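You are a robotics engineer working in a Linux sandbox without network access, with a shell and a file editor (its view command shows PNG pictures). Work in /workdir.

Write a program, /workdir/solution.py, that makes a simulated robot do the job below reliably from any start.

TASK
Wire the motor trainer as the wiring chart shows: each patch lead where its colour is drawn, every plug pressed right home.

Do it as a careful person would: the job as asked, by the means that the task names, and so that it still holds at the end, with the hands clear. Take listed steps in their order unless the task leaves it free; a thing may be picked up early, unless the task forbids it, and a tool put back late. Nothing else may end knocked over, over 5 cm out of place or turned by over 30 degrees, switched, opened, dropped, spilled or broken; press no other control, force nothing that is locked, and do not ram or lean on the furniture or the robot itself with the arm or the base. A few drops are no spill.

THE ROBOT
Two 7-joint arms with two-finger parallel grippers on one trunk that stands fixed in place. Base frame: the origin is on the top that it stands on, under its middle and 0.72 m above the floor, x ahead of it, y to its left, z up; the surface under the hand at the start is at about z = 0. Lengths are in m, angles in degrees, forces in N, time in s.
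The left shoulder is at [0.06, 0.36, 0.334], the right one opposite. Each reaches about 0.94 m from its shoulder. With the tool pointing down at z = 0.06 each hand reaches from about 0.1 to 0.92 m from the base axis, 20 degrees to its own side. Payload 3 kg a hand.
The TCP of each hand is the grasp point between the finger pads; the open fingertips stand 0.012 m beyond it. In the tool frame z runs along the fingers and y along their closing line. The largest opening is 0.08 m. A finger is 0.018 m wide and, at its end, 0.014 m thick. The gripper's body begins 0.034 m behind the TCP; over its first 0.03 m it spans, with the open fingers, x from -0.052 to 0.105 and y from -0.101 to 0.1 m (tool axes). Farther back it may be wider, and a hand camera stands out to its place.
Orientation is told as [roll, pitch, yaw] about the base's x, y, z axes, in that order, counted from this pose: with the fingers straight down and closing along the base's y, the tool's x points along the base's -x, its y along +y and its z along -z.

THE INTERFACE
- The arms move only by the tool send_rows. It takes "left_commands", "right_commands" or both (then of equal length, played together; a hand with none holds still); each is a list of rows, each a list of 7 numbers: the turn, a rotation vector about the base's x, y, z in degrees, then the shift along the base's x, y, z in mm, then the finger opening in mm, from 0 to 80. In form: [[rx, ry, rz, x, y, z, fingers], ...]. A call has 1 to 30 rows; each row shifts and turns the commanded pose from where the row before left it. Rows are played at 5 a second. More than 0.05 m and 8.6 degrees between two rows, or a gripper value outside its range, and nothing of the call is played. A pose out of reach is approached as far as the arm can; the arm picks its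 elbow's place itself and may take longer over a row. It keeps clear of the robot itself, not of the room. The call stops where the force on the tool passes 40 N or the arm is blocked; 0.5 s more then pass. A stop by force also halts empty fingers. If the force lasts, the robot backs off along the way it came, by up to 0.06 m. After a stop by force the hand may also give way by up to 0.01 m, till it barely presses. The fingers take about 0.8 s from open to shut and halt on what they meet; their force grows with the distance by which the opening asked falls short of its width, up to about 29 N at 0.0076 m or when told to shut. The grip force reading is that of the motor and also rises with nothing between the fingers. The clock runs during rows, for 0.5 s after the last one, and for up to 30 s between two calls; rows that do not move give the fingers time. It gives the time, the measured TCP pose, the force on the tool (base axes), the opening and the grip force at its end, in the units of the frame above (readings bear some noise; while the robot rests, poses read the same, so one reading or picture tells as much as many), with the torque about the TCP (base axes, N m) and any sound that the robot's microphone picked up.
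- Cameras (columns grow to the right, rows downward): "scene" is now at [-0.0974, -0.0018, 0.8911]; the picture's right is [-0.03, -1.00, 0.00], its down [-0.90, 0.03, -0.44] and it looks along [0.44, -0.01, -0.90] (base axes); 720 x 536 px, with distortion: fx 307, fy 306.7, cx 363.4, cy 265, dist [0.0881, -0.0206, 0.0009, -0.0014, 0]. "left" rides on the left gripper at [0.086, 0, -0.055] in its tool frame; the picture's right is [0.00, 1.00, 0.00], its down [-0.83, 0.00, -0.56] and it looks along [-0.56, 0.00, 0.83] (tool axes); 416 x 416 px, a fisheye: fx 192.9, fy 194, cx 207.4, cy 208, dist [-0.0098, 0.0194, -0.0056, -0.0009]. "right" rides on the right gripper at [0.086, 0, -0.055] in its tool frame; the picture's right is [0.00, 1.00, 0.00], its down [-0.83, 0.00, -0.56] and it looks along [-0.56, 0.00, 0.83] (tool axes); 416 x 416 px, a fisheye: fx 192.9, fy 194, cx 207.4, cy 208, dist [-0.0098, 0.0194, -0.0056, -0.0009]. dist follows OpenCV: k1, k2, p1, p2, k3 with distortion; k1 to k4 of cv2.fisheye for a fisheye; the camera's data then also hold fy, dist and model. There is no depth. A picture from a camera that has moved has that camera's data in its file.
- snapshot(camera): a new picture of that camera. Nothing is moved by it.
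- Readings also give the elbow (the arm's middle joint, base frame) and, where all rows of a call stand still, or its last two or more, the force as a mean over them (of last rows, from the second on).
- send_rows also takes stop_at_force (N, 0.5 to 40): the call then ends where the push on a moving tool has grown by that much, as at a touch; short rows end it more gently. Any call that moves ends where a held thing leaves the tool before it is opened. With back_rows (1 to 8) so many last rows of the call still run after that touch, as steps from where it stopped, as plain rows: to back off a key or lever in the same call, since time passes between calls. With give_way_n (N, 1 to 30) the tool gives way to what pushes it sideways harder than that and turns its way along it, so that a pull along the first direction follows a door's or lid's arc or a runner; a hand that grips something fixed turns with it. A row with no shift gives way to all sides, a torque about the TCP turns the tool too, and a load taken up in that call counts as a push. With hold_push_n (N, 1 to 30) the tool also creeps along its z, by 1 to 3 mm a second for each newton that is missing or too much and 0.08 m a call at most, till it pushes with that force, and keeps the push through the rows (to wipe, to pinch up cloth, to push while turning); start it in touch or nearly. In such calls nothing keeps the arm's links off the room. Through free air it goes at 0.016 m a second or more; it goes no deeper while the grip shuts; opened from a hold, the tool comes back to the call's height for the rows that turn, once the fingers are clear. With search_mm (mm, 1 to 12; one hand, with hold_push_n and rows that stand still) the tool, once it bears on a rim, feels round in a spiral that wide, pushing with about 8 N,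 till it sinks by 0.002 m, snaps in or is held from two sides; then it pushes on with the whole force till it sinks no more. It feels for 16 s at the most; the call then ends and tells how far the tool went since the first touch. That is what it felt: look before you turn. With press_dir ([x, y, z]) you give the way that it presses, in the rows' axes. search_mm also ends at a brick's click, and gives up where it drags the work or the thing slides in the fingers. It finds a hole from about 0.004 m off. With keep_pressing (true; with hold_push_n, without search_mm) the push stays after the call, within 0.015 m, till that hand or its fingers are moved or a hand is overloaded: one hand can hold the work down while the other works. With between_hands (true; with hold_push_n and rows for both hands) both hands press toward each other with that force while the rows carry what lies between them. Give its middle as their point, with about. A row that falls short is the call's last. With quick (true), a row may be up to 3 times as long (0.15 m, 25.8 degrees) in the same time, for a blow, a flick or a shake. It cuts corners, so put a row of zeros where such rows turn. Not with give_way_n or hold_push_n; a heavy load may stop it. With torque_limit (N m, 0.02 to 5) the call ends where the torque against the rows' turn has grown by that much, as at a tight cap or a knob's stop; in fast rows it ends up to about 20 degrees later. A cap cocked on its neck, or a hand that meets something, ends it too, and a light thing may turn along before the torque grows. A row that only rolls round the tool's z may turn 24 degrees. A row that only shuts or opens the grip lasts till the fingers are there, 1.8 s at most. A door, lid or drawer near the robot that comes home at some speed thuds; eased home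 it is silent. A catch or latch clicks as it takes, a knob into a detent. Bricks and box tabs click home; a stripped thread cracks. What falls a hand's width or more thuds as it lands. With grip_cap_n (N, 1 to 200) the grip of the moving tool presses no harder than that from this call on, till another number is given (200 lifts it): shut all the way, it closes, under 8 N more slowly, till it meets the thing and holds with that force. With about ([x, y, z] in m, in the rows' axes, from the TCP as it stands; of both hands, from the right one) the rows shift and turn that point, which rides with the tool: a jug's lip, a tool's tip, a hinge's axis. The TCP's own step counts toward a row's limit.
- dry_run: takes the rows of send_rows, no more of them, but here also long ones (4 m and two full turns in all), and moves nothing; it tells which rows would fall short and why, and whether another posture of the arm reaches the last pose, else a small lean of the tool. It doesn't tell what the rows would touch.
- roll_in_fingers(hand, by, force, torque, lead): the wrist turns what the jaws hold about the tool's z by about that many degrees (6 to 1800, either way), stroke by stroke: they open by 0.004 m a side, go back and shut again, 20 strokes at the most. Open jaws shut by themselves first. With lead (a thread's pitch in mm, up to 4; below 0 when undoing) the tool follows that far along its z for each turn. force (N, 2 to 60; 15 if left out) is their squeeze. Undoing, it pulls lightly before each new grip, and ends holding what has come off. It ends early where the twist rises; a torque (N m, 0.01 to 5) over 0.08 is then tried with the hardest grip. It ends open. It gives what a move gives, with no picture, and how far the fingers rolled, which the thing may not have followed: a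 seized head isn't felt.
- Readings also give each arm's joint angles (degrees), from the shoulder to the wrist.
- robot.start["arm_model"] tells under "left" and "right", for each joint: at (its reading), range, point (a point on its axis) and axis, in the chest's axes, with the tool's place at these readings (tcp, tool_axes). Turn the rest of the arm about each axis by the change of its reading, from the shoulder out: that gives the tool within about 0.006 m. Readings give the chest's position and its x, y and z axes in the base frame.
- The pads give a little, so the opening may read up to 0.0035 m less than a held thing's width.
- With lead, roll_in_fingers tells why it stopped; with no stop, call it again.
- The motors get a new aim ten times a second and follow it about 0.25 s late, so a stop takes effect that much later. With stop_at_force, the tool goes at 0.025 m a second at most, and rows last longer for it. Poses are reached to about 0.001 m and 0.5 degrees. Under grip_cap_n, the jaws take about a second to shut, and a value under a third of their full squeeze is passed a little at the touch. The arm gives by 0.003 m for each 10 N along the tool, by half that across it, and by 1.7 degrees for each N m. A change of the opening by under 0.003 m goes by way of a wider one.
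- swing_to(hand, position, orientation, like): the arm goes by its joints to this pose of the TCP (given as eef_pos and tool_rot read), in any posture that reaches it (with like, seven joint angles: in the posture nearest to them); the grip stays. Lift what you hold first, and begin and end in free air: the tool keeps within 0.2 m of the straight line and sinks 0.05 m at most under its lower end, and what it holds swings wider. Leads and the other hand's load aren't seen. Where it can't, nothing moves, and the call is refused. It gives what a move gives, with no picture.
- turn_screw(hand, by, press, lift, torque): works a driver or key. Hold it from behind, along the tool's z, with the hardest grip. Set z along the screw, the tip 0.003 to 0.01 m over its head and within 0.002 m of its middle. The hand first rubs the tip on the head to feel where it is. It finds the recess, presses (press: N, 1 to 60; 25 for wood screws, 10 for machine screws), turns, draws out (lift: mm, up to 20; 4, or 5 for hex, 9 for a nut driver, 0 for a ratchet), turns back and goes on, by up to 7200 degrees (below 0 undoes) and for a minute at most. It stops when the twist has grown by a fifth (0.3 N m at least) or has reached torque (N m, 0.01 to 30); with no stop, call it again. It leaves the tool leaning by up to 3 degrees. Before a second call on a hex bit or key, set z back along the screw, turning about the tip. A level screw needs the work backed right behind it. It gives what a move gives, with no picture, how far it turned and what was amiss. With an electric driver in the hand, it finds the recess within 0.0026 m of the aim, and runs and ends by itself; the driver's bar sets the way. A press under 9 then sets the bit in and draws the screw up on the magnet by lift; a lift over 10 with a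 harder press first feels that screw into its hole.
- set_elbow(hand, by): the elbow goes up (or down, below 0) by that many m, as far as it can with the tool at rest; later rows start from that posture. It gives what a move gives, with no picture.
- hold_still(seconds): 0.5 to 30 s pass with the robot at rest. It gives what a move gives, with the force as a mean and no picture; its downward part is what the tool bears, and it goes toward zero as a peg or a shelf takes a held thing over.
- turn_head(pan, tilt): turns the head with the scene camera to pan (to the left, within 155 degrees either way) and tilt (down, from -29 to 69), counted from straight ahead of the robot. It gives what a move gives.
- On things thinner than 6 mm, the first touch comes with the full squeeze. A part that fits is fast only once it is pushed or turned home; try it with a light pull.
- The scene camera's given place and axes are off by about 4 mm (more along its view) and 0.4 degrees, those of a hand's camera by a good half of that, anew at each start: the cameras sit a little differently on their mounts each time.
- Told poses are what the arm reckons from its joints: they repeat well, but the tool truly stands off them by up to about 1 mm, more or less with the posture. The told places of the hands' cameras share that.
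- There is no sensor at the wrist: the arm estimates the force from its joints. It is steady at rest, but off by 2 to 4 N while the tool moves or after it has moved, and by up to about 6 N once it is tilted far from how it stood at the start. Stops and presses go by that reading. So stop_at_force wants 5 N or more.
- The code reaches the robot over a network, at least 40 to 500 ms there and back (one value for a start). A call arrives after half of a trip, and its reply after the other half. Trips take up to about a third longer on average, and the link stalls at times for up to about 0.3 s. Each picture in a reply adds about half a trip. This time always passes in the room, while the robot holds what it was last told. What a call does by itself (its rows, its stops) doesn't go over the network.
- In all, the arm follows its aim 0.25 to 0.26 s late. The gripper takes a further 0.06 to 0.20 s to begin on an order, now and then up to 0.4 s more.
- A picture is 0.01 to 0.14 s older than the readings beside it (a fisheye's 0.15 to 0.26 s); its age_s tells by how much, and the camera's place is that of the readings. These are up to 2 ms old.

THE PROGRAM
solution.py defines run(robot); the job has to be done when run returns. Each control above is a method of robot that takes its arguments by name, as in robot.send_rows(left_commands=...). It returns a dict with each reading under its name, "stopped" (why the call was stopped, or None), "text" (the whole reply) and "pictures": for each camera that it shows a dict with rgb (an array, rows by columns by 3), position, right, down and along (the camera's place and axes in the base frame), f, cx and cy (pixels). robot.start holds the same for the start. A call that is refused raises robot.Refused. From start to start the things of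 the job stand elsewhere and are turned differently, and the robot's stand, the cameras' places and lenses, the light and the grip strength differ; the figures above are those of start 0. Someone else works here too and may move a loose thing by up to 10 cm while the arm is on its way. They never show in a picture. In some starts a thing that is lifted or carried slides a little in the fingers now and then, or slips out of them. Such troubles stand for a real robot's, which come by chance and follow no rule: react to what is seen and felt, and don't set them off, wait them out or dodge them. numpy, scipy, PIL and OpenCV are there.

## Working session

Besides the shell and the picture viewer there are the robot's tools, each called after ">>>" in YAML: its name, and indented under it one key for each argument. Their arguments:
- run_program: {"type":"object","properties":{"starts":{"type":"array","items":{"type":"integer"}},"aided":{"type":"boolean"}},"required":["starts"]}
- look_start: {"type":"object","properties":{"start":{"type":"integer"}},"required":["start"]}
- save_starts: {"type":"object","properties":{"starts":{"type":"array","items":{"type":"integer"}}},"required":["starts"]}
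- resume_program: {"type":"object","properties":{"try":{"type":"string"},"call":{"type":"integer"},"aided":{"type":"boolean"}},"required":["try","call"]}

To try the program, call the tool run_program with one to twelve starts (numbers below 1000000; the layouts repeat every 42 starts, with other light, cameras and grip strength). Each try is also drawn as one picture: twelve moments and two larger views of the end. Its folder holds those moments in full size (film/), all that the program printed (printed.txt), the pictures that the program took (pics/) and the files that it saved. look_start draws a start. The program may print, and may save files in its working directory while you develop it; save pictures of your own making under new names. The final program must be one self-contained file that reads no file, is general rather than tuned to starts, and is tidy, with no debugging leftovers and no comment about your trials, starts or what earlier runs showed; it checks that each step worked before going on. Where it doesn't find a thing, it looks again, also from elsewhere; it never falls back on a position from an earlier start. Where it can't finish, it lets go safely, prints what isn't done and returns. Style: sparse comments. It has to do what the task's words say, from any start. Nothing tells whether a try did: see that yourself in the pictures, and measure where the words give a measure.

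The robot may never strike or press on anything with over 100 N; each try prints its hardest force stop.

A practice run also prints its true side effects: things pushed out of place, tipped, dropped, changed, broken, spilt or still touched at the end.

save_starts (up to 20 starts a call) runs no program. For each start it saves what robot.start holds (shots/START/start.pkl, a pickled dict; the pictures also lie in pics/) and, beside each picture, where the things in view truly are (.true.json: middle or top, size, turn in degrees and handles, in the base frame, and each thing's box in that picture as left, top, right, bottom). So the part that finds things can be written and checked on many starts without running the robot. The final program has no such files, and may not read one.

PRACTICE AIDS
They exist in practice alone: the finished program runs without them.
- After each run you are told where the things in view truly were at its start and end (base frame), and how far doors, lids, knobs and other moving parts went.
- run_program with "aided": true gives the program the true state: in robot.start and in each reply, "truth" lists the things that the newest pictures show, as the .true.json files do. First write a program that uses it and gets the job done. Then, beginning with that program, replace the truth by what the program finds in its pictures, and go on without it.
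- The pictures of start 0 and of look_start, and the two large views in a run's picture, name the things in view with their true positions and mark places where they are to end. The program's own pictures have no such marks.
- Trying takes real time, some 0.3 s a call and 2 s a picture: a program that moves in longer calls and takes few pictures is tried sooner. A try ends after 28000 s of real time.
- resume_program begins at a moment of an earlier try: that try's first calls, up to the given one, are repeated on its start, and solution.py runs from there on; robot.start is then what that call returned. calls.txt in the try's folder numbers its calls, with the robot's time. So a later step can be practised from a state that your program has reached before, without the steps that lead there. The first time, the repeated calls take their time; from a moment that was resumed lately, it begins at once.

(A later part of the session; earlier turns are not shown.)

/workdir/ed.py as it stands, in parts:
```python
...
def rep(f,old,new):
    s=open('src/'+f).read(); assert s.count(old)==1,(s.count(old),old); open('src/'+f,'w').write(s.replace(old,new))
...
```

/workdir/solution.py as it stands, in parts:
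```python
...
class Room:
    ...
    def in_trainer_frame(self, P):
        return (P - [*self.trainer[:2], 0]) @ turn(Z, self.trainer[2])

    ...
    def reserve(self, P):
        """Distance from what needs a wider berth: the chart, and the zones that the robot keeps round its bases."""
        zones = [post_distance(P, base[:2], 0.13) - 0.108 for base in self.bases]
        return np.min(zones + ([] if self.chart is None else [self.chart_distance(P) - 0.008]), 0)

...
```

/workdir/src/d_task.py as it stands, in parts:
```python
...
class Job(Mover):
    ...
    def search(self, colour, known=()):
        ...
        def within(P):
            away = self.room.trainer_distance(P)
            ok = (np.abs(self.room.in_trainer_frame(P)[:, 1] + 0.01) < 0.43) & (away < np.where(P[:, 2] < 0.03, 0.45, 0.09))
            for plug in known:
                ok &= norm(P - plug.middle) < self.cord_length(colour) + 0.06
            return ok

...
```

```bash
cd /workdir && cat src/b_vision.py
```

```text
def ramp(x, low, high):
    return np.clip((x - low) / (high - low), 0, 1)


def climb(score, x, spread, rounds=12, n=120):
    """Maximises a score that takes many guesses at once."""
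    rng = np.random.default_rng(1)
    x, spread = np.array(x, float), np.array(spread, float)
    shape, best = np.diag(spread), x
    for _ in range(rounds):
        guesses = x + rng.normal(size=(n, len(x))) @ shape
        guesses[0], guesses[1] = x, best
        values = score(guesses)
        top = guesses[np.argsort(-values)[:n // 8]]
        best, value = top[0], values.max()
        steps = top - x
        cover = 0.3 * shape.T @ shape + 0.7 * steps.T @ steps / len(top) + np.diag(0.01 * spread + 1e-9) ** 2
        x, shape = top.mean(0), np.linalg.cholesky(cover).T
    return best, value


def box_depth(origin, rays, low, high):
    """How far rays go until they enter a box, and through which pair of faces."""
    rays = np.where(np.abs(rays) < 1e-6, 1e-6, rays)
    a, b = (np.asarray(low) - origin) / rays, (np.asarray(high) - origin) / rays
    enter, leave = np.minimum(a, b), np.maximum(a, b).min(-1)
    depth = enter.max(-1)
    return np.where((depth < leave) & (depth > 0), depth, np.inf), enter.argmax(-1)


class Camera:
    """What is learnt about one camera: how it sits on its mount and what it shows as white."""

    def __init__(self):
        self.mount = np.zeros(6)
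        self.white = np.ones(3)
        self.grid = None


class View:
    """A picture with its geometry. `robot` holds the spheres of the arms when it was taken."""

    def __init__(self, picture, camera, robot):
        self.picture, self.camera, self.robot = picture, camera, robot
        self.rgb = picture["rgb"].astype(np.float32)
        self.fisheye = picture.get("model") == "fisheye"
        self.f = np.array([picture["f"], picture.get("fy", picture["f"])])
        self.centre = np.array([picture["cx"], picture["cy"]])
        self.dist = np.array(picture.get("dist", [0] * 5), float)
        self.maps, self.depth, self.dark, self.printed = {}, None, None, None
        self.place(camera.mount)

    def place(self, mount):
        axes = np.array([self.picture[k] for k in ("right", "down", "along")])
        self.position = self.picture["position"] + mount[:3] @ axes
        self.axes = Rotation.from_rotvec(mount[3:]).as_matrix().T @ axes
        return self

    def bend(self, q):
        d = self.dist
        if self.fisheye:
            r = norm(q[..., :2]) + 1e-12
            t = np.arctan2(r, q[..., 2])
            s = t * t
            return q[..., :2] * (t * (1 + s * (d[0] + s * (d[1] + s * (d[2] + s * d[3])))) / r)[..., None]
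        a, b = np.moveaxis(q[..., :2] / np.maximum(q[..., 2:], 1e-3), -1, 0)
        s = a * a + b * b
        m = np.minimum(s, 3)
        k = 1 + m * (d[0] + m * (d[1] + m * d[4]))
        return np.stack([a * k + 2 * d[2] * a * b + d[3] * (s + 2 * a * a),
                         b * k + 2 * d[3] * a * b + d[2] * (s + 2 * b * b)], -1)

    def project(self, P):
        return self.bend((P - self.position) @ self.axes.T) * self.f + self.centre

    def local_rays(self, uv):
        want = (np.asarray(uv, float) - self.centre) / self.f
        guess = want
        for _ in range(6):
            r = norm(guess)[..., None] + 1e-12
            q = np.concatenate([guess * np.sin(r) / r, np.cos(r)] if self.fisheye else [guess, 1 + 0 * r], -1)
            guess = guess + want - self.bend(q)
        return unit(q)

    def rays(self, uv):
        return self.local_rays(uv) @ self.axes

    def read(self, image, P):
        uv = np.clip(self.project(P), -5, 2000).astype(np.float32)
        flat = uv.reshape(-1, 2)
        padded = np.resize(flat, (len(flat) // 256 + 1, 256, 2))
        values = cv2.remap(image, padded[..., 0], padded[..., 1], cv2.INTER_LINEAR)
        return values.reshape(-1, *image.shape[2:])[:len(flat)].reshape(*uv.shape[:-1], *image.shape[2:])

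    def blot(self, image, centres, radii, values):
        """Paints balls into an image."""
        ring = np.radians(np.arange(0, 360, 20))
        for centre, radius, value in zip(*np.broadcast_arrays(np.arange(len(centres)), radii, values)):
            way = centres[centre] - self.position
            away = norm(way)
            if away > 1.1 * radius and way @ self.axes[2] > away * (0.05 if self.fisheye else 0.3):
                a, b = frame(way, self.axes[0] + 0.3 * self.axes[1]).T[:2]
                rim = np.cos(ring)[:, None] * a + np.sin(ring)[:, None] * b
                rim = centres[centre] + rim * radius / np.sqrt(1 - (radius / away) ** 2)
                outline = np.clip(self.project(rim), -3000, 3000).round().astype(np.int32)
                cv2.fillConvexPoly(image, outline, float(value))

    def survey(self, room):
        """Works out for each pixel how far off the known things are, and where they are dark or printed."""
        height, width = self.rgb.shape[:2]
        if self.camera.grid is None:
            pixels = np.stack(np.meshgrid(np.arange(width), np.arange(height)), -1)
            self.camera.grid = self.local_rays(pixels).astype(np.float32)
        rays = self.camera.grid[::2, ::2] @ self.axes
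        board, dark = np.full(rays.shape[:2], np.inf), np.zeros(rays.shape[:2], bool)
        if room.chart is not None:
            foot, axes = room.chart_frame()
            half = CHART_WIDTH / 2
            board = box_depth((self.position - foot) @ axes, rays @ axes,
                              (0.008, -half, -0.02), (CHART_HEIGHT, half, -0.003))[0]
        depth = np.minimum(board, 9)
        if room.trainer is not None:
            origin, local = room.in_trainer_frame(self.position), rays @ turn(Z, room.trainer[2])
            low, high = TRAINER_HALF * [-1, -1, 0], TRAINER_HALF
            depth = np.minimum(depth, box_depth(origin, local, low, high)[0])
            reach, face = box_depth(origin, local, low - 0.0015, high + 0.0015)
            dark = np.isfinite(reach) & (face != 2)
        self.depth, self.dark, self.printed = (
            cv2.resize(a.astype(np.float32), (width, height), interpolation=cv2.INTER_NEAREST)
            for a in (depth, dark, board == depth))
        if room.trainer is not None:
            self.blot(self.dark, room.on_trainer(LAYOUT), 0.0075, 1)
        centres, radii = self.robot
        away = norm(centres - self.position)
        order = np.argsort(-away)
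        self.blot(self.depth, centres[order], radii[order], away[order])
        self.dark[self.depth < cv2.resize(depth, (width, height), interpolation=cv2.INTER_NEAREST) - 0.001] = 1
        if self.fisheye:
            self.depth[self.camera.grid[..., 2] < 0.49] = 0
        self.maps = {}
        return self

    def sees(self, P, slack=0.002):
        return self.read(self.depth, P) > norm(P - self.position) - slack

    def shade(self):
        if "shade" not in self.maps:
            rgb = self.rgb / self.camera.white.astype(np.float32)
            value = rgb.max(2)
            a, b = rgb[..., 0] - (rgb[..., 1] + rgb[..., 2]) / 2, 0.866 * (rgb[..., 1] - rgb[..., 2])
            bright = np.percentile(value[self.depth > 0][::7], 85)
            self.maps["shade"] = np.degrees(np.arctan2(b, a)), np.hypot(a, b) / (value + 8), value / bright
        return self.maps["shade"]

    def likeness(self, colour):
        """From -1 to 1: how much each pixel has that colour. 0 where the picture cannot tell."""
        if colour not in self.maps:
            hue, saturation, value = self.shade()
            if colour == "black":
                ground = cv2.morphologyEx(value, cv2.MORPH_CLOSE, np.ones((29, 29), np.uint8)) + 0.01
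                like = ramp(value / np.minimum(ground, 0.75), 0.8, 0.42) * ramp(saturation, 0.4, 0.26)
                sheen = 2 * int(0.6 / max(self.position[2], 0.13)) + 1
                like = cv2.morphologyEx(like, cv2.MORPH_CLOSE, cv2.getStructuringElement(cv2.MORPH_ELLIPSE, (sheen, sheen)))
                like = np.minimum(like, 1 - 0.5 * self.dark)
            else:
                centre, full = HUES[colour]
                off = (hue - centre + 180) % 360 - 180
                below, above = {"red": (25, 11), "orange": (11, 12), "yellow": (13, 25)}.get(colour, (25, 25))
                like = ramp(off, -below - 3, 3 - below) * ramp(off, above + 3, above - 3)
                like *= ramp(saturation, 0.22 if colour == "blue" else 0.1, 0.9 * full) * ramp(value, 0.12, 0.22)
            self.maps[colour] = (2 * like - 1).astype(np.float32)
        return self.maps[colour]


def pieces_by(view, colour, other):
    """Into how many pieces a lead is cut where it meets another in a close picture."""
    parts = {}
    for name in (colour, other):
        like = np.where((view.depth > 0.07) & (view.printed == 0), view.likeness(name), -1)
        labels = cv2.connectedComponents((like > 0.1).astype(np.uint8))[1]
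        core = cv2.erode((like > 0.5).astype(np.uint8), np.ones((2, 2), np.uint8))
        parts[name] = labels * (np.bincount(labels.ravel(), core.ravel()) > 12)[labels]
    near = cv2.dilate((parts[other] > 0).astype(np.uint8), np.ones((7, 7), np.uint8)) > 0
    count = np.count_nonzero(np.unique(parts[colour][near]))
    return min(count, 1.5) if colour == "black" else count  # shadows pass for black


def over_socket(view, socket, colour):
    """How much of the place of a seated plug shows the bare face behind it, and how much the plug's colour."""
    side = unit(np.cross(Z, socket - view.position))
    P = np.array([socket + up * Z + by * side for up in np.arange(0.012, 0.027, 0.002) for by in (-0.002, 0, 0.002)])
    _, saturation, value = view.shade()
    bare = ramp(view.read(value, P), 0.4, 0.6) * ramp(view.read(saturation, P), 0.3, 0.2)
    return np.mean([bare, view.read(view.likeness(colour), P) > 0] * view.sees(P), 1)


def flat_grid(xs, ys, z):
    return np.stack(np.meshgrid(xs, ys, [z], indexing="ij"), -1)[:, :, 0]


def place_layout(pose):
    return np.c_[LAYOUT, np.zeros(len(LAYOUT))] @ turn(Z, pose[2]).T + [pose[0], pose[1], RING_TOP]


def find_trainer(view):
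    """The pose (x, y, yaw) at which the twelve sockets fall on dark spots, or None."""
    step, pad = 0.002, 70
    xs, ys = np.arange(0.1, 0.68, step), np.arange(-0.35, 0.38, step)
    grey = np.log(view.read(view.rgb, flat_grid(xs, ys, RING_TOP)).max(2) + 10)
    spots = cv2.morphologyEx(grey, cv2.MORPH_BLACKHAT, np.ones((13, 13), np.uint8))
    spots = cv2.GaussianBlur(spots, (0, 0), 2.0) - cv2.GaussianBlur(spots, (0, 0), 5.0)
    spots = np.pad(np.sqrt(np.clip(spots, 0, 0.25)), pad)
    best, pose = 2.6, None
    for yaw in np.arange(-36, 36.1, 1.5):
        offsets = np.round(place_layout((0, 0, yaw))[:, :2] / step).astype(int) + pad
        total = sum(spots[i:i + len(xs), j:j + len(ys)] for i, j in offsets)
        i, j = np.unravel_index(total.argmax(), total.shape)
        if total[i, j] > best:
            best, pose = total[i, j], np.array([xs[i], ys[j], yaw])
    return pose


def find_socket(view, near):
    """The middle of the dark ring next to `near`, or None if it is not seen whole."""
    steps = np.arange(-30, 31) * 0.0004
    patch = flat_grid(steps, steps, 0)
    radius, grey = norm(patch), view.rgb.max(2)
    for turns in range(5):
        values = view.read(grey, near + patch)
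        light = np.percentile(values, 80) + 1
        weight = np.maximum(ramp(values, 0.8 * light, 0.5 * light), (radius < 0.004) * (turns > 1))
        weight = weight * (radius < (0.011 if turns < 2 else 0.0083)) + 1e-9
        near = near + (patch * weight[..., None]).sum((0, 1)) / weight.sum()
    whole = 6.3 < np.sqrt(weight.sum() * 0.16 / np.pi) < 7.6 and view.sees(near + patch[::10, ::10] * 0.6, 0.02).all()
    return near if whole else None


def calibrate(views, trainer):
    """Finds the mount of the views' camera and the trainer's pose. Returns the pose, or None."""
    camera = views[0].camera
    x = np.r_[camera.mount, trainer]
    for _ in range(2):
        seen = []
        for view in views:
            view.place(x[:6])
            found = [(i, find_socket(view, P)) for i, P in enumerate(place_layout(x[6:]))]
            seen += [(view, [i for i, P in found if P is not None],
                      view.project(np.reshape([P for _, P in found if P is not None], (-1, 3))))]
        if sum(len(which) >= 5 for _, which, _ in seen) < min(3, len(views)):
            return None

        def errors(x):
            sockets = place_layout(x[6:])
            pixels = [(view.place(x[:6]).project(sockets[which]) - uv).ravel() for view, which, uv in seen]
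            return np.concatenate(pixels + [0.3 * x[:3] / 0.004, 0.3 * x[3:6] / 0.008])

        fit = least_squares(errors, x, loss="soft_l1", f_scale=0.3, x_scale=[0.001] * 8 + [0.3])
        x = fit.x
    if np.median(np.abs(fit.fun)) > 0.6:
        return None
    camera.mount = x[:6]
    for view in views:
        view.place(camera.mount)
    return x[6:]


def learn_white(view, room):
    face = room.on_trainer(flat_grid(np.linspace(-0.07, 0.05, 20), np.linspace(-0.1, 0.1, 20), 0)[..., :2])
    white = np.median(view.read(view.rgb, face).reshape(-1, 3), 0) + 1
    view.camera.white = white / white.mean()


def chart_dots(poses):
    """The twelve dots for each chart pose (x, y, yaw)."""
    up = CHART_MIDDLE + CHART_SCALE * LAYOUT[:, 0]
    lean, yaw = np.radians(CHART_LEAN), np.radians(poses[:, 2:])
    back, left = up * np.sin(lean), CHART_SCALE * LAYOUT[:, 1]
    return np.stack([poses[:, :1] + back * np.cos(yaw) - left * np.sin(yaw),
                     poses[:, 1:2] + back * np.sin(yaw) + left * np.cos(yaw), up * np.cos(lean) + 0 * yaw], -1)


def find_chart(view):
    """The pose at which the chart's dots fall on spots of ink, or None."""
    size = 0.0085 * view.f[0] / norm(view.position - [0.55, 0, 0.14])
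    ink = -np.log((view.rgb / view.camera.white).min(2) + 20).astype(np.float32)
    spots = cv2.GaussianBlur(ink, (0, 0), 0.7 * size) - cv2.GaussianBlur(ink, (0, 0), 1.6 * size)
    spots = np.sqrt(np.clip(spots, 0, 0.25))

    def score(poses):
        return view.read(spots, chart_dots(poses)).mean(1)

    poses = np.stack(np.meshgrid(np.arange(0.38, 0.64, 0.007), np.arange(-0.2, 0.3, 0.007),
                                 np.arange(-36, 37, 4.0)), -1).reshape(-1, 3)
    starts = poses[np.argsort(-score(poses))[:3]]
    pose, value = max((climb(score, start, (0.004, 0.004, 2)) for start in starts), key=lambda fit: fit[1])
    return pose if value > 0.28 else None


def read_chart(view, pose):
    """The two sockets of each colour, or None if the dots are not plain to see."""
    dots = chart_dots(pose[None])[0]
    around = np.array([(0, 0, 0), (0, 1, 0), (0, -1, 0), (0.5, 0, 0.87), (-0.5, 0, -0.87)]) * 0.002
    likeness = np.array([view.read(view.likeness(c), dots[:, None] + around).mean(1) for c in COLOURS])
    slots, chosen = linear_sum_assignment(-np.repeat(likeness, 2, 0))
    if (likeness[slots // 2, chosen] <= likeness.max(0)[chosen] - 1e-6).any() or likeness.max(0).min() < -0.4:
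        return None
    return {colour: [NAMES[j] for j in chosen[2 * i:2 * i + 2]] for i, colour in enumerate(COLOURS)}


def plug_outline():
    """Points on a plug's outline: along, across, rim bulge, outward (across, along), weight."""
    rows = [(a, s * RADIUS, 0, s, 0, 0.46 / 12) for a in np.linspace(-0.002, 0.002 - BODY, 6) for s in (-1, 1)]
    for angle in np.radians([30, 55, 125, 150]):
        rows += [(0, RADIUS * np.cos(angle), RADIUS * np.sin(angle), 0.5 * np.cos(angle), 1, 0.34 / 4)]
    rows += [(-BODY - a, s * 0.003, 0, s, 0, 0.2 / 4) for a in (0.0045, 0.007) for s in (-1, 1)]
    return np.array(rows).T


OUTLINE = plug_outline()


def plug_evidence(clues, F, U, blur=0.0):
    """How well plugs with faces F and pins along U fit the clues (pairs of a view and a likeness).

    Gives the sum of the evidence and the most that it could be for what is in sight.
    """
    along, across, bulge, out_across, out_along, weight = (a[:, None] for a in OUTLINE)
    spine = F[:, None] + along * U[:, None]
    total, most = 0, 0
    for view, like in clues:
        sight = spine - view.position
        pixel = norm(sight)[..., None] / view.f[0]
        sight = unit(sight)
        side = unit(np.cross(U[:, None], sight))
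        ahead = np.cross(sight, side)
        end_on = np.abs((sight * U[:, None]).sum(2, keepdims=True))
        edge = spine + across * side + bulge * end_on * ahead
        step = np.maximum(blur, np.clip(1.3 * pixel, 0.0009, 0.003)) * (out_across * side + out_along * ahead)
        core = spine + 0.4 * across * side - 0.002 * out_along * ahead
        inner, outer, core = view.read(like, np.stack([edge - step, edge + step, core]))
        seen = view.sees(edge) * weight[:, 0] * np.minimum(0.0014 / pixel[..., 0], 1)
        total = total + (seen * (0.4 * (inner - outer) + 0.3 * core - 0.1 - 0.5 * end_on[..., 0] ** 8)).sum(1)
        most = most + seen.sum(1)
    return total, most


def cord_evidence(clues, F, U):
    """From -1 to 1: whether a cord leaves the rear end rather than the pin."""
    total, most = 0, 1e-6
    for view, like in clues:
        side = unit(np.cross(U, F - view.position))[:, None]
        for along, sign in ((-0.040, 1), (-0.046, 1), (0.012, -1), (0.021, -1)):
            P = (F + along * U)[:, None] + side * np.linspace(-1, 1, 5)[:, None] * (0.003 if sign > 0 else 0.002)
            seen = view.sees(P[:, 2])
            total, most = total + sign * seen * view.read(like, P).max(1), most + seen
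    return total / most


def tilted(u, angles):
    """Directions turned from u sideways and upward by small angles (radians)."""
    up, side = frame(u, Z if abs(u[2]) < 0.9 else X).T[:2]
    return unit(u + angles[:, :1] * side + angles[:, 1:] * up)


class Plug:
    def __init__(self, face, pin, score=0.0):
        self.face, self.pin, self.score = face, pin, score

    def at(self, along):
        return self.face + np.multiply.outer(along, self.pin)

    @property
    def middle(self):
        return self.at(-BODY / 2)


def resting(room, F, U):
    """Favours plugs that lie on the table or the trainer, and forbids plugs inside them."""
    ends = F[:, None] + np.array([PIN, 0, -BODY])[:, None] * U[:, None]
    over = np.minimum(ends[..., 2], room.trainer_distance(ends))
    over = over - np.array([0.002, RADIUS, RADIUS]) * np.sqrt(1.0001 - U[:, 2:] ** 2)
    lowest = over.min(1)
    return np.minimum(lowest, 0) * 60 - 0.1 * ramp(lowest, 0, 0.008) - 0.1 * ramp(np.abs(U[:, 2]), 0, 0.5)


def fit_plug(clues, plug, room):
    def unpack(x):
        U = tilted(plug.pin, x[:, 3:])
        return plug.middle + x[:, :3] + U * BODY / 2, U

    def score(x, blur):
        return plug_evidence(clues, *unpack(x), blur)[0] + resting(room, *unpack(x))

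    x, _ = climb(lambda x: score(x, 0.002), np.zeros(5), [0.002] * 3 + [0.15] * 2, 5, 80)
    x, _ = climb(lambda x: score(x, 0), x, [0.001] * 3 + [0.08] * 2, 7, 80)
    F, U = unpack(x[None])
    total, most = plug_evidence(clues, F, U)
    score = total / np.maximum(most + 0.1, 0.8) + resting(room, F, U) + 0.15 * (cord_evidence(clues, F, U) - 0.7)
    return Plug(F[0], U[0], float(score[0]))


def thick_spots(clues, room, within, heights):
    """Points at these heights where the colour is as thick as a plug's body."""
    seeds = []
    for view, like in clues:
        row, column = np.nonzero((like > 0.3) & (view.depth > 0.07))
        rays = view.camera.grid[row, column] @ view.axes
        rays = rays[rays[:, 2] < -0.15]
        P = view.position + rays[:, None] * ((heights - view.position[2]) / rays[:, 2:])[..., None]
        seeds.append(P[view.sees(P)])
    P = np.concatenate(seeds)
    P = P[np.unique(np.round(P / 0.003), axis=0, return_index=True)[1]]
    P = P[within(P) & (room.distance(P) > 0.002)]
    ring = np.exp(2j * np.pi * np.arange(8) / 8)
    star = np.r_[0, 0.003 * ring[::2], 0.012 * ring][:, None]
    total, most = np.zeros(len(P)), 0.3 if len(heights) < 3 else 1.0
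    for view, like in clues:
        side = unit(np.cross(P - view.position, view.axes[1]))
        up = unit(np.cross(P - view.position, side))
        values = view.read(like, P[:, None] + star.real * side[:, None] + star.imag * up[:, None])
        seen = view.sees(P)
        total, most = total + seen * (values[:, :5].mean(1) - np.maximum(values[:, 5:].mean(1) + 0.3, 0)), most + seen
    thick, picked = total / most, []
    while len(picked) < 40 and len(P) and thick.max() > 0.1:
        picked.append(P[thick.argmax()])
        thick[norm(P - picked[-1]) < 0.007] = -9
    return picked


def find_plugs(views, colour, room, within, count=2, known=()):
    """Loose plugs of a colour other than the known ones. `within` tells for points whether to look there."""
    clues = [(view, np.minimum(view.likeness(colour), 1 - view.printed)) for view in views]

    def explain(plug):
        for view, like in clues:
            blank = np.zeros_like(like)
            view.blot(blank, plug.at(np.linspace(-0.003, -BODY, 8)), 0.0065, 1)
            like[blank > 0] = np.minimum(like[blank > 0], 0)

    for plug in known:
        explain(plug)
    level = [turn(Z, yaw) @ X for yaw in range(0, 360, 12)]
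    steep = [turn(Z, yaw) @ turn(Y, dip) @ X for dip, step in ((0, 20), (30, 24), (-30, 24), (60, 45))
             for yaw in range(0, 360, step)] + [-Z]
    searches = [(np.array([RADIUS, SOCKET_TOP + RADIUS]), level, 0.55)]
    if len(views) > 1:
        searches.append((np.arange(0.008, 0.12, 0.004), steep, 0.45))
    plugs = []
    for heights, ways, enough in searches:
        spots = thick_spots(clues, room, within, heights) if len(plugs) < count else []
        if not spots:
            continue
        U = np.tile(ways, (len(spots) * 3, 1))
        F = np.repeat(spots * 3, len(ways), 0) + U * np.repeat([0.009, 0.014, 0.019], len(U) // 3)[:, None]
        total, most = plug_evidence(clues, F, U, 0.0025)
        value = total / (most + 0.3) + np.maximum(resting(room, F, U), -0.25) + 0.1 * cord_evidence(clues, F, U)
        middles, fits = F - U * BODY / 2, []
        while len(fits) < 2 * count + 2 and value.max() > 0.15:
            i = value.argmax()
            fits.append(fit_plug(clues, Plug(F[i], U[i]), room))
            for middle, pin in ((middles[i], U[i]), (fits[-1].middle, fits[-1].pin)):
                value[(norm(middles - middle) < 0.012) & (U @ pin > -0.3)] = -9
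        for plug in sorted(fits, key=lambda p: -p.score):
            total, most = plug_evidence(clues, plug.face[None], plug.pin[None])
            if len(plugs) < count and min(plug.score, total[0] / (most[0] + 1e-6) + 0.1) > enough:
                plugs.append(plug)
                explain(plug)
    return plugs


def find_cord(views, colour, room, rng):
    """Straight pieces of cord that lie on the table or the trainer, as stand-ins for plugs."""
    x, y, _ = room.trainer
    P = flat_grid(np.arange(0.1, x + 0.26, 0.002), y + np.arange(-0.44, 0.4, 0.002), 0.002).reshape(-1, 3)
    P[room.trainer_distance(P) < 0, 2] += SOCKET_TOP
    seen = np.array([view.sees(P) for view in views])
    likeness = np.array([view.read(np.minimum(view.likeness(colour), -view.printed + 1), P) for view in views])
    P = P[(seen.sum(0) > 1) & (np.where(seen, likeness, 1).min(0) > 0.05)]
    pieces = []
    for point in rng.permutation(P)[:200]:
        near = P[norm(P - point) < 0.013]
        middle = near.mean(0)
        if len(near) > 10 and len(pieces) < 24 and all(norm(middle - piece.at(0.012)) > 0.012 for piece in pieces):
            sizes, axes = np.linalg.eigh(np.cov(near.T))
            if sizes[1] < 0.002 ** 2 and sizes[2] > 0.006 ** 2:
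                pieces += [Plug(middle + 0.0025 * Z - 0.012 * way, way) for way in (axes[:, 2], -axes[:, 2])]
    return pieces
```

```bash
cd /workdir && cat src/c_motion.py; cat dev.py; cat final.sh build.sh
```

```text
class Mover:
    """Plans and plays the arms' moves and keeps the latest readings."""

    def __init__(self, robot):
        self.robot = robot
        self.now = robot.start
        self.arms = {h: Arm(robot.start, h) for h in HANDS}
        self.room = Room([arm.points[0] for arm in self.arms.values()])
        self.opening = {h: min(self.gap(h), 0.079) for h in HANDS}
        self.aim = {h: self.pose(h) for h in HANDS}
        self.barred = {h: [] for h in HANDS}
        self.routes = {}
        self.jolted = False
        self.rng = np.random.default_rng(0)

    def pose(self, hand):
        return np.array(self.now[hand + "_eef_pos"]), from_rpy(self.now[hand + "_tool_rot"])

    def joints(self, hand):
        return np.radians(self.now[hand + "_joint angles"])

    def gap(self, hand):
        return self.now[hand + "_finger_gap"]

    def force(self, hand):
        return np.array(self.now.get(hand + "_mean force", self.now[hand + "_ft_force"]))

    def take_in(self, reply):
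        self.now = reply
        self.listen(reply)

    def listen(self, reply):
        self.jolted |= any("heard" in line and "pop" in line for line in reply["text"].splitlines())

    def clearance(self, hand, Q, gap=None, other=None, meeting=False, skip=None):
        """Free space round the arm at postures Q. The fingers count with 1 cm more than they have."""
        gap = self.opening[hand] if gap is None else gap
        P, r = self.arms[hand].spheres(Q, gap)
        d = np.minimum(self.room.distance(P[:, :-2], skip), P[:, :-2, 2]) - r[:-2]
        d[:, :N_HAND] += 0.01 * FINGERS
        d[:, N_HAND:] -= 0.008
        d = np.minimum(d, self.room.reserve(P[:, :-2]) - r[:-2])
        own = norm(P[:, :N_HAND + 2, None] - P[:, None, -4:]) - r[:N_HAND + 2, None] - r[-4:] - 0.008
        free = np.minimum(d.min(1), own.min((1, 2)))
        for marks in self.barred[hand]:
            free = np.where(norm(P[:, MARKS] - marks).max(1) < 0.018, np.minimum(free, 0), free)
        if other is False:
            return free
        other = self.joints(OTHER[hand]) if other is None else other
        P2, r2 = self.arms[OTHER[hand]].spheres(np.atleast_2d(other), self.opening[OTHER[hand]])
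        square = (P * P).sum(2)[:, :, None] + (P2 * P2).sum(2)[:, None] - 2 * P @ np.swapaxes(P2, 1, 2)
        between = np.sqrt(np.abs(square)) - r[:, None] - r2 - 0.016
        if meeting:
            between[:, :N_HAND, :N_HAND] = 1
        return np.minimum(free, between.min((1, 2)))

    def postures(self, hand, poses, near=None, **around):
        """The best posture for each pose, with its cost (infinite where there is none)."""
        arm = self.arms[hand]
        near = self.joints(hand) if near is None else near
        seeds = np.vstack([near, arm.seeds])
        n, k = len(poses), len(seeds)
        p = np.repeat([pose[0] for pose in poses], k, 0)
        R = np.repeat([pose[1] for pose in poses], k, 0)
        Q, margin = arm.ik(p, R, np.tile(seeds, (n, 1)))
        cost = np.full(n * k, np.inf)
        ok = np.flatnonzero((margin > 3) & (np.abs(Q[:, 2]) < 1.7))
        if len(ok):
            free = self.clearance(hand, Q[ok], **around)
            ease = arm.awkwardness(Q[ok]) + 0.15 * norm(Q[ok] - near) + np.maximum(0.02 - free, 0) * 60
            cost[ok] = np.where(free > 0.003, ease, np.inf)
        best = cost.reshape(n, k).argmin(1) + k * np.arange(n)
        return Q[best], cost[best]

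    def follow(self, hand, q, p, R):
        """The posture that a short straight move from q to (p, R) ends in, or None."""
        Q, margin = self.arms[hand].ik(p[None], R[None], q[None], steps=10, relax=False)
        return Q[0] if margin[0] > 2 and np.abs(Q[0] - q).max() < 1.3 else None

    def trace(self, hand, q, poses):
        """The postures that straight moves from q lead to, pose after pose, or None."""
        path = [q]
        for pose in poses:
            path.append(self.follow(hand, path[-1], *pose))
            if path[-1] is None:
                return None

    def lead_in(self, hand, poses, end, **around):
        """A posture at the first pose from which straight moves lead freely to about `end`, or None."""
        (q,), (cost,) = self.postures(hand, poses[:1], end, **around)
        path = self.trace(hand, q, poses[1:]) if np.isfinite(cost) else None
        if path is not None and norm(path[-1] - end) < 2 and self.clearance(hand, path, **around).min() > 0.003:
            return q
        return None

    def way_is_free(self, hand, by, angle=0, axis=Z):
        """Whether the arm can make a straight move and a turn about a tool axis without coming too near to things."""
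        p, R = self.aim[hand]
        poses = [(p + t * by, R @ turn(axis, t * angle)) for t in (0.25, 0.5, 0.75, 1)]
        path = self.trace(hand, self.joints(hand), poses)
        if path is None:
            return False
        free = self.clearance(hand, path)
        return free.min() > min(free[0] - 0.002, 0.008)

    def rise(self, hand, height, gently=False):
        """Goes up to a height, or as near to it as the arm can. A cramped arm stretches out on the way."""
        p = self.aim[hand][0]
        outward = unit(unit((p - self.arms[hand].points[1]) * [1, 1, 0]) + X)
        for up, out in product(np.arange(height - p[2], 0.005, -0.04), (0, 0.25, 0.5)):
            by = up * (Z + out * outward)
            if self.way_is_free(hand, by):
                return self.ease(hand, by) if gently else self.shift(hand, by, step=0.03)

    def route(self, hand, goal, floor=0.0, anchor=None, reach=CORD, **around):
        """Postures to swing through, keeping the TCP over `floor` and within `reach` of `anchor`."""
        arm, start = self.arms[hand], self.joints(hand)
        t = np.linspace(0, 1, 13)[:, None]
        fade = np.clip(1 - 3 * t[:, 0], 0, 1)
        lack = 0.015 - np.minimum(self.clearance(hand, np.array([start, goal]), **around) - 0.004, 0.015)
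        ends = arm.fk(np.array([start, goal]))[0]
        low = np.minimum(ends[:, 2] - 0.005, floor)
        far = None if anchor is None else np.maximum(norm(ends - anchor) + 0.003, reach).max()

        def passable(A, B, first=False, last=False):
            A, B = np.broadcast_arrays(np.atleast_2d(A), np.atleast_2d(B))
            Q = A[:, None] * (1 - t) + B[:, None] * t
            tcp = arm.fk(Q.reshape(-1, 7))[0].reshape(len(A), len(t), 3)
            straight = tcp[:, :1] * (1 - t) + tcp[:, -1:] * t
            lowest = np.minimum(low[0] if first else floor, low[1] if last else floor)
            ok = tcp[..., 2].min(1) >= np.maximum(lowest, straight[..., 2].min(1) - 0.04)
            ok &= norm(tcp - straight).max(1) < 0.17
            if self.room.filled:
                funnels = ends[:, 2] - 0.005 + np.maximum(norm((tcp[:, :, None] - ends)[..., :2]) - 0.04, 0)
                among_cords = tcp[..., 2] < np.minimum(funnels.min(2), max(floor, 0.115))
                ok &= ~(among_cords & (self.room.trainer_distance(tcp * [1, 1, 0]) < 0.08)).any(1)
            if far is not None:
                ok &= norm(tcp - anchor).max(1) <= far
            if ok.any():
                free = self.clearance(hand, Q[ok].reshape(-1, 7), **around).reshape(-1, len(t))
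                ok[ok] = (free >= 0.015 - first * fade * lack[0] - last * fade[::-1] * lack[1]).all(1)
            return ok

        key = (hand, *np.round(np.r_[start, goal], 1))
        for vias in ([], self.routes.get(key, [])):
            if all(passable(a, b, a is start, b is goal)[0] for a, b in zip([start, *vias], [*vias, goal])):
                return [*vias, goal]
        for spread, bow in ((0.04, 0), (0.08, 0), (0.12, 0), (0.06, 1), (0.04, 0), (0.16, 0), (0.12, 0.6), (0.2, 0)):
            share = np.clip(self.rng.uniform(-0.15, 1.15, (70, 1)), 0, 1)
            Q = start * (1 - share) + goal * share
            p = (1 - bow) * (ends[0] * (1 - share) + ends[1] * share) + bow * arm.fk(Q)[0]
            p = p + self.rng.normal(size=p.shape) * spread * 0.6 + Z * spread * (1 if far is None else 0.3)
            p[::2, 2] = np.maximum(p[::2, 2], floor + 0.025)
            vias, margin = arm.ik(p, arm.fk(Q)[1], Q, steps=12, relax=False)
            vias = vias[margin > 5]
            if not len(vias):
                continue
            A, B = vias[passable(start, vias, first=True)], vias[passable(vias, goal, last=True)]
            hop = norm(A[:, None] - B)
            length = norm(A - start)[:, None] + hop + (hop > 0) + norm(B - goal)
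            i, j = np.unravel_index(np.argsort(length, None)[:60], length.shape)
            for k in np.flatnonzero(passable(A[i], B[j]))[:1] if len(i) else ():
                self.routes[key] = [A[i[k]]] if hop[i[k], j[k]] == 0 else [A[i[k]], B[j[k]]]
                return [*self.routes[key], goal]
        return None

    def hop(self, hand, q, anyhow=False):
        """Swings to a posture. Where the robot declines, rows lead there if they can. Tells whether it went."""
        start = self.joints(hand)
        poses = list(zip(*self.arms[hand].fk(start + np.linspace(0.2, 1, 5)[:, None] * (q - start))[:2]))
        p, R = poses[-1]
        angles = Rotation.from_matrix(R @ DOWN).as_euler("xyz", degrees=True)
        try:
            self.take_in(self.robot.swing_to(hand=hand, position=p.tolist(), orientation=angles.tolist(),
                                             like=np.degrees(q).tolist()))
        except self.robot.Refused:
            path = self.trace(hand, start, poses)
            if not anyhow and (path is None or np.abs(path[-1] - q).max() > 0.65):
                return False
            for pose in poses:
                self.line(hand, *pose)
        self.aim[hand] = (p, R)
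        self.check_arrival(hand)
        return True

    def travel(self, hand, goal, **limits):
        """Goes to a posture along a free route, planning anew where the arm strays. Tells whether it got there."""
        for _ in range(3):
            path = self.route(hand, goal, **limits)
            if path is None:
                break
            if all(self.hop(hand, q) and (q is goal or norm(self.joints(hand) - q) < 0.5) for q in path):
                return True
            self.routes.clear()
        return False

    def swing(self, hand, goal, **limits):
        if not (self.travel(hand, goal, **limits) or self.travel(hand, goal, **limits)):
            raise Trouble(f"no free way for the {hand} arm")

    def check_arrival(self, hand, slack=0.006):
        """A pose that the arm did not reach is kept out of later plans."""
        (p, R), (aim_p, aim_R) = self.pose(hand), self.aim[hand]
        if self.now["stopped"] or norm(p - aim_p) > slack or angle_between(R, aim_R) > 3:
            self.aim[hand] = (p, R)
            self.jolted |= bool(self.now["stopped"])
            self.barred[hand].append(aim_p + hand_spheres(0)[MARKS, :3] @ aim_R.T)
            raise Trouble(f"the {hand} arm did not get where it was sent")

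    def send(self, hand, rows, **options):
        rows = [[float(v) for v in row] for row in rows]
        try:
            self.take_in(self.robot.send_rows(**{hand + "_commands": rows}, **options))
        except self.robot.Refused as refusal:
            raise Trouble(str(refusal))
        self.opening[hand] = rows[-1][6] / 1000
        return self.now["stopped"]

    def play(self, hand, poses, gap, step, rest=0, **options):
        """Moves straight from pose to pose without stopping at them."""
        rows, gap = [], 1000 * (self.opening[hand] if gap is None else gap)
        for (p0, R0), (p, R) in zip([self.aim[hand], *poses], poses):
            spin = Rotation.from_matrix(R @ R0.T).as_rotvec(degrees=True)
            n = int(np.ceil(max(norm(p - p0) / step, norm(spin) / 7, 1)))
            rows += [[*spin / n, *(p - p0) * 1000 / n, gap]] * n
        rows += [[0] * 6 + [gap]] * rest
        for i in range(0, len(rows), 30):
            if self.send(hand, rows[i:i + 30], **options):
                break
        self.aim[hand] = poses[-1]

    def line(self, hand, p, R=None, gap=None, step=0.025, **options):
        """Moves straight. With a force stop among the options, tells whether it touched."""
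        p0, R = self.aim[hand][0], self.aim[hand][1] if R is None else R
        self.play(hand, [(p, R)], gap, step, **options)
        if "stop_at_force" in options and self.now["stopped"]:
            way = unit(p - p0)
            self.aim[hand] = (p0 + way * ((self.pose(hand)[0] - p0) @ way), R)
            return True
        self.check_arrival(hand, 0.012 if "stop_at_force" in options else 0.006)
        return False

    def through(self, hand, poses, step):
        self.play(hand, poses, None, step)
        self.check_arrival(hand)

    def shift(self, hand, by, **options):
        return self.line(hand, self.aim[hand][0] + by, **options)

    def ease(self, hand, by):
        """Draws an empty hand away slowly. A cord that holds it back is given slack and twisted off the finger."""
        (start, R), calm, twisted = self.aim[hand], self.force(hand), 0
        for twist in (0, 70, -70, 140, -140, None):
            stopped = self.line(hand, start + by, stop_at_force=9)
            if not stopped and min(norm(self.force(hand)), norm(self.force(hand) - calm)) < 7.5:
                return
            self.jolted |= twist is None or norm(self.force(hand) - calm) > 9
            slack = max((self.pose(hand)[0] - start) @ unit(by) - 0.025, 0)
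            self.play(hand, [(start + slack * unit(by), self.aim[hand][1])], None, 0.01, stop_at_force=20)
            if twist and self.way_is_free(hand, 0 * Z, twist - twisted):
                poses = [(self.aim[hand][0], R @ turn(Z, angle)) for angle in np.linspace(twisted, twist, 4)[1:]]
                self.play(hand, poses, None, 0.01)
                twisted = twist
            self.aim[hand] = self.pose(hand)
        raise Trouble(f"something holds the {hand} hand back")

    def shed(self, hand):
        """Leans the open hand every way, so that a cord which hangs over a finger slides off."""
        p, R = self.aim[hand]
        upright = frame(-Z, R[:, 0])
        self.grip(hand, 0.079)
        for axis in (Y, X, -Y, -X, 0 * Z):
            for goal in (upright @ turn(axis, lean) for lean in (40, 25, 10)):
                spin = Rotation.from_matrix(self.aim[hand][1].T @ goal).as_rotvec(degrees=True)
                if self.way_is_free(hand, 0 * Z, norm(spin), spin):
                    self.line(hand, p, goal, rest=2)
                    break

    def settle(self, hand):
        self.send(hand, [[0] * 6 + [1000 * self.opening[hand]]])

    def grip(self, hand, gap, **options):
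        self.send(hand, [[0] * 6 + [1000 * gap]] * 2, **options)
        return self.gap(hand)


class Spy:
    """Development only: logs every call."""
    def __init__(self, robot):
        self.r = robot; self.start = robot.start; self.Refused = robot.Refused
        self.log = []; self.last = robot.start; self.n = 0; self.job = None; self.states = {}
        self.out = open('trace.txt', 'w')
        import time; self.time = time; self.t0 = time.time()
    def note(self, *a):
        with np.printoptions(precision=4, suppress=True, linewidth=300, legacy='1.25'):
            print('[%d %.0fs %.0fr]' % (self.n, self.last.get('clock', 0), self.time.time() - self.t0), *a, file=self.out); self.out.flush()
    def keep(self):
        import pickle, zlib
        def plain(v):
            if isinstance(v, (Plug, Room, Arm, Camera)): return ('@', type(v).__name__, {k: plain(x) for k, x in v.__dict__.items() if k != 'grid'})
            if isinstance(v, dict): return {k: plain(x) for k, x in v.items() if k not in ('pictures', 'truth')}
            if isinstance(v, list): return [plain(x) for x in v]
            return v
        self.states[self.n] = zlib.compress(pickle.dumps({k: plain(v) for k, v in self.job.__dict__.items() if k not in ('robot', 'views', 'ground', 'study', 'routes', 'search')}))
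    def __getattr__(self, name):
        def call(**k):
            import sys
            f = sys._getframe(1); names = []
            while f and f.f_code.co_name not in ('run', 'work'): names.append(f.f_code.co_name); f = f.f_back
            tag = '>'.join(n for n in names[::-1] if n not in ('seat_plug', 'look', 'send', 'look_from', 'shift', '_seat', 'wire', 'attempt', '_study', 'hop', 'play', '_insp'))
            try: r = getattr(self.r, name)(**k)
            except self.Refused as e:
                self.keep(); self.note('REFUSED', name, tag, str(e)[:300], k if name == 'swing_to' else ''); raise
            self.n += 1
            if name == 'snapshot':
                self.keep()
                self.log.append((tag, k['camera'], dict(pictures=r['pictures'], n=self.n)))
                self.note('snap', len(self.log) - 1, k['camera'], tag)
            else:
                self.last = r
                h = k.get('hand') or ('left' if 'left_commands' in k else 'right')
                heard = [l for l in r['text'].split('\n') if 'heard' in l]
                self.note('   ', tag, h[0], r[h + '_eef_pos'], [round(a) for a in r[h + '_tool_rot']], 'F', r[h + '_ft_force'], 'gap', r[h + '_finger_gap'], *heard, (r['stopped'] or '')[:90], *[l[:200] for l in r['text'].split('\n') if 'short' in l or 'reach' in l])
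            return r
        return call
    def save(self):
        import pickle
        self.keep()
        pickle.dump(self.log, open('log.pkl', 'wb')); pickle.dump(self.states, open('states.pkl', 'wb'))


def revive(blob):
    import pickle, zlib
    def back(v):
        if isinstance(v, tuple) and len(v) == 3 and isinstance(v[0], str) and v[0] == '@':
            o = globals()[v[1]].__new__(globals()[v[1]]); o.__dict__.update(back(v[2]))
            if v[1] == 'Camera': o.grid = None
            return o
        if isinstance(v, dict): return {k: back(x) for k, x in v.items()}
        if isinstance(v, list): return [back(x) for x in v]
        return v
    d = back(pickle.loads(zlib.decompress(blob)))
    class R: start = dict(d['now'], arm_model=None)
    job = Job.__new__(Job)
    real = Mover.__init__; Mover.__init__ = lambda s, r: None
    Job.__init__(job, None); Mover.__init__ = real
    job.barred = {h: [] for h in HANDS}; job.jolted = False; job.routes = {}; job.__dict__.update(d); job.views = []; job.tries = Counter(job.tries)
    if job.room.trainer is not None and job.strewn:
        x, y, _ = job.room.trainer
        job.ground = flat_grid(np.arange(0.04, 0.62, CELL), np.arange(-0.44, 0.52, CELL), 0.003)
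        if job.ground.shape[:2] != job.strewn['red'].shape: job.ground = flat_grid(np.arange(0.04, x + 0.26, CELL), y + np.arange(-0.46, 0.4, CELL), 0.003)
        job.ground[job.room.trainer_distance(job.ground) < 0, 2] += SOCKET_TOP
    return job


RESUME = None
LIMIT = 999
CAP = 3600
CLOSE = False
FORCE = FIRST = None
class Stop(BaseException): pass
_seat0 = Job.seat_plug
def _seat(self, *a, **k):
    global LIMIT, FORCE
    LIMIT -= 1
    if LIMIT < 0 or self.now.get('clock', 0) > CAP: raise Stop()
    if isinstance(self.robot, Spy): self.robot.keep(); note('=====', *a)
    if FORCE:
        f, FORCE = FORCE, None
        return f(self)
    return _seat0(self, *a, **k)
Job.seat_plug = _seat
_trouble = Trouble.__init__
def _tr(self, *a):
    _trouble(self, *a)
    if 'SPY' in globals(): SPY.note('TROUBLE', *a); SPY.states.setdefault(SPY.n, None) or SPY.keep()
Trouble.__init__ = _tr
def run(robot):
    global note, SPY
    SPY = spy = Spy(robot); note = spy.note
    try:
        if RESUME:
            import base64
            spy.job = job = revive(base64.b64decode(RESUME[1])); job.robot = spy; spy.n = RESUME[0]
            job.study = lambda: None
            job.study = type('S', (), {'__call__': lambda s: job.__dict__.pop('study')})()
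        else: spy.job = job = Job(spy)
        if FIRST: FIRST(job); raise Stop()
        job.work(); job.finish()
    except Stop: pass
    except Exception:
        import traceback; spy.note(traceback.format_exc()); print(traceback.format_exc()[-300:])
    spy.save()

SHAKE = False
_inspect = Job.inspect
def _insp(self):
    global SHAKE
    r = _inspect(self)
    if SHAKE and len(self.room.filled) == 12:
        SHAKE = False; return set(self.room.filled)
    return r
Job.inspect = _insp
#!/bin/sh
cd /workdir; cat src/a_core.py src/b_vision.py src/c_motion.py src/d_task.py | grep -v '^ *note(' > solution.py
python3 -m py_compile solution.py; cp solution.py final_copy.py; wc -l solution.py; grep -c "note(" solution.py
#!/bin/sh
# build.sh [run call]
cd /workdir; cat src/a_core.py src/b_vision.py src/c_motion.py src/d_task.py dev.py > solution.py
if [ -n "$1" ]; then python3 -c "
import pickle,base64,sys
s=pickle.load(open('$1/states.pkl','rb'))[$2]
print('RESUME =',repr(($2,base64.b64encode(s).decode())))" >> solution.py; fi
python3 -m py_compile solution.py
```

```bash
cd /workdir && cat > /tmp/e1.py <<'EOF'
from ed import *
rep('d_task.py', """            ok = (np.abs(self.room.in_trainer_frame(P)[:, 1] + 0.01) < 0.43) & (away < np.where(P[:, 2] < 0.03, 0.45, 0.09))
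""", """            ok = (np.abs(self.room.in_trainer_frame(P)[:, 1] + 0.01) < 0.43) & (P[:, 0] > 0.04)
            ok &= (away < np.where(P[:, 2] < 0.03, 0.45, 0.09)) & (self.room.reserve(P) > -0.015)
""")
EOF
cat ed.py; PYTHONPATH=. python3 /tmp/e1.py; ./build.sh; grep -n "P\[:, 0\] > 0.04" solution.py
```

```text
# helper: replace a whole method / text in src files
import re
def rep(f,old,new):
    s=open('src/'+f).read(); assert s.count(old)==1,(s.count(old),old); open('src/'+f,'w').write(s.replace(old,new))
def method(f,name,new):
    s=open('src/'+f).read(); m=re.search(r'^( *)def %s\('%name,s,re.M); ind=m.group(1)
    e=re.compile(r'\n\n+(?= {0,%d}\S)'%len(ind)).search(s,m.end()); end=e.start()+1 if e else len(s)
    new=new.strip('\n')+'\n' if new.strip() else ''
    if not new: end=e.end()
    open('src/'+f,'w').write(s[:m.start()]+new+s[end:])
1246:            ok = (np.abs(self.room.in_trainer_frame(P)[:, 1] + 0.01) < 0.43) & (P[:, 0] > 0.04)
```

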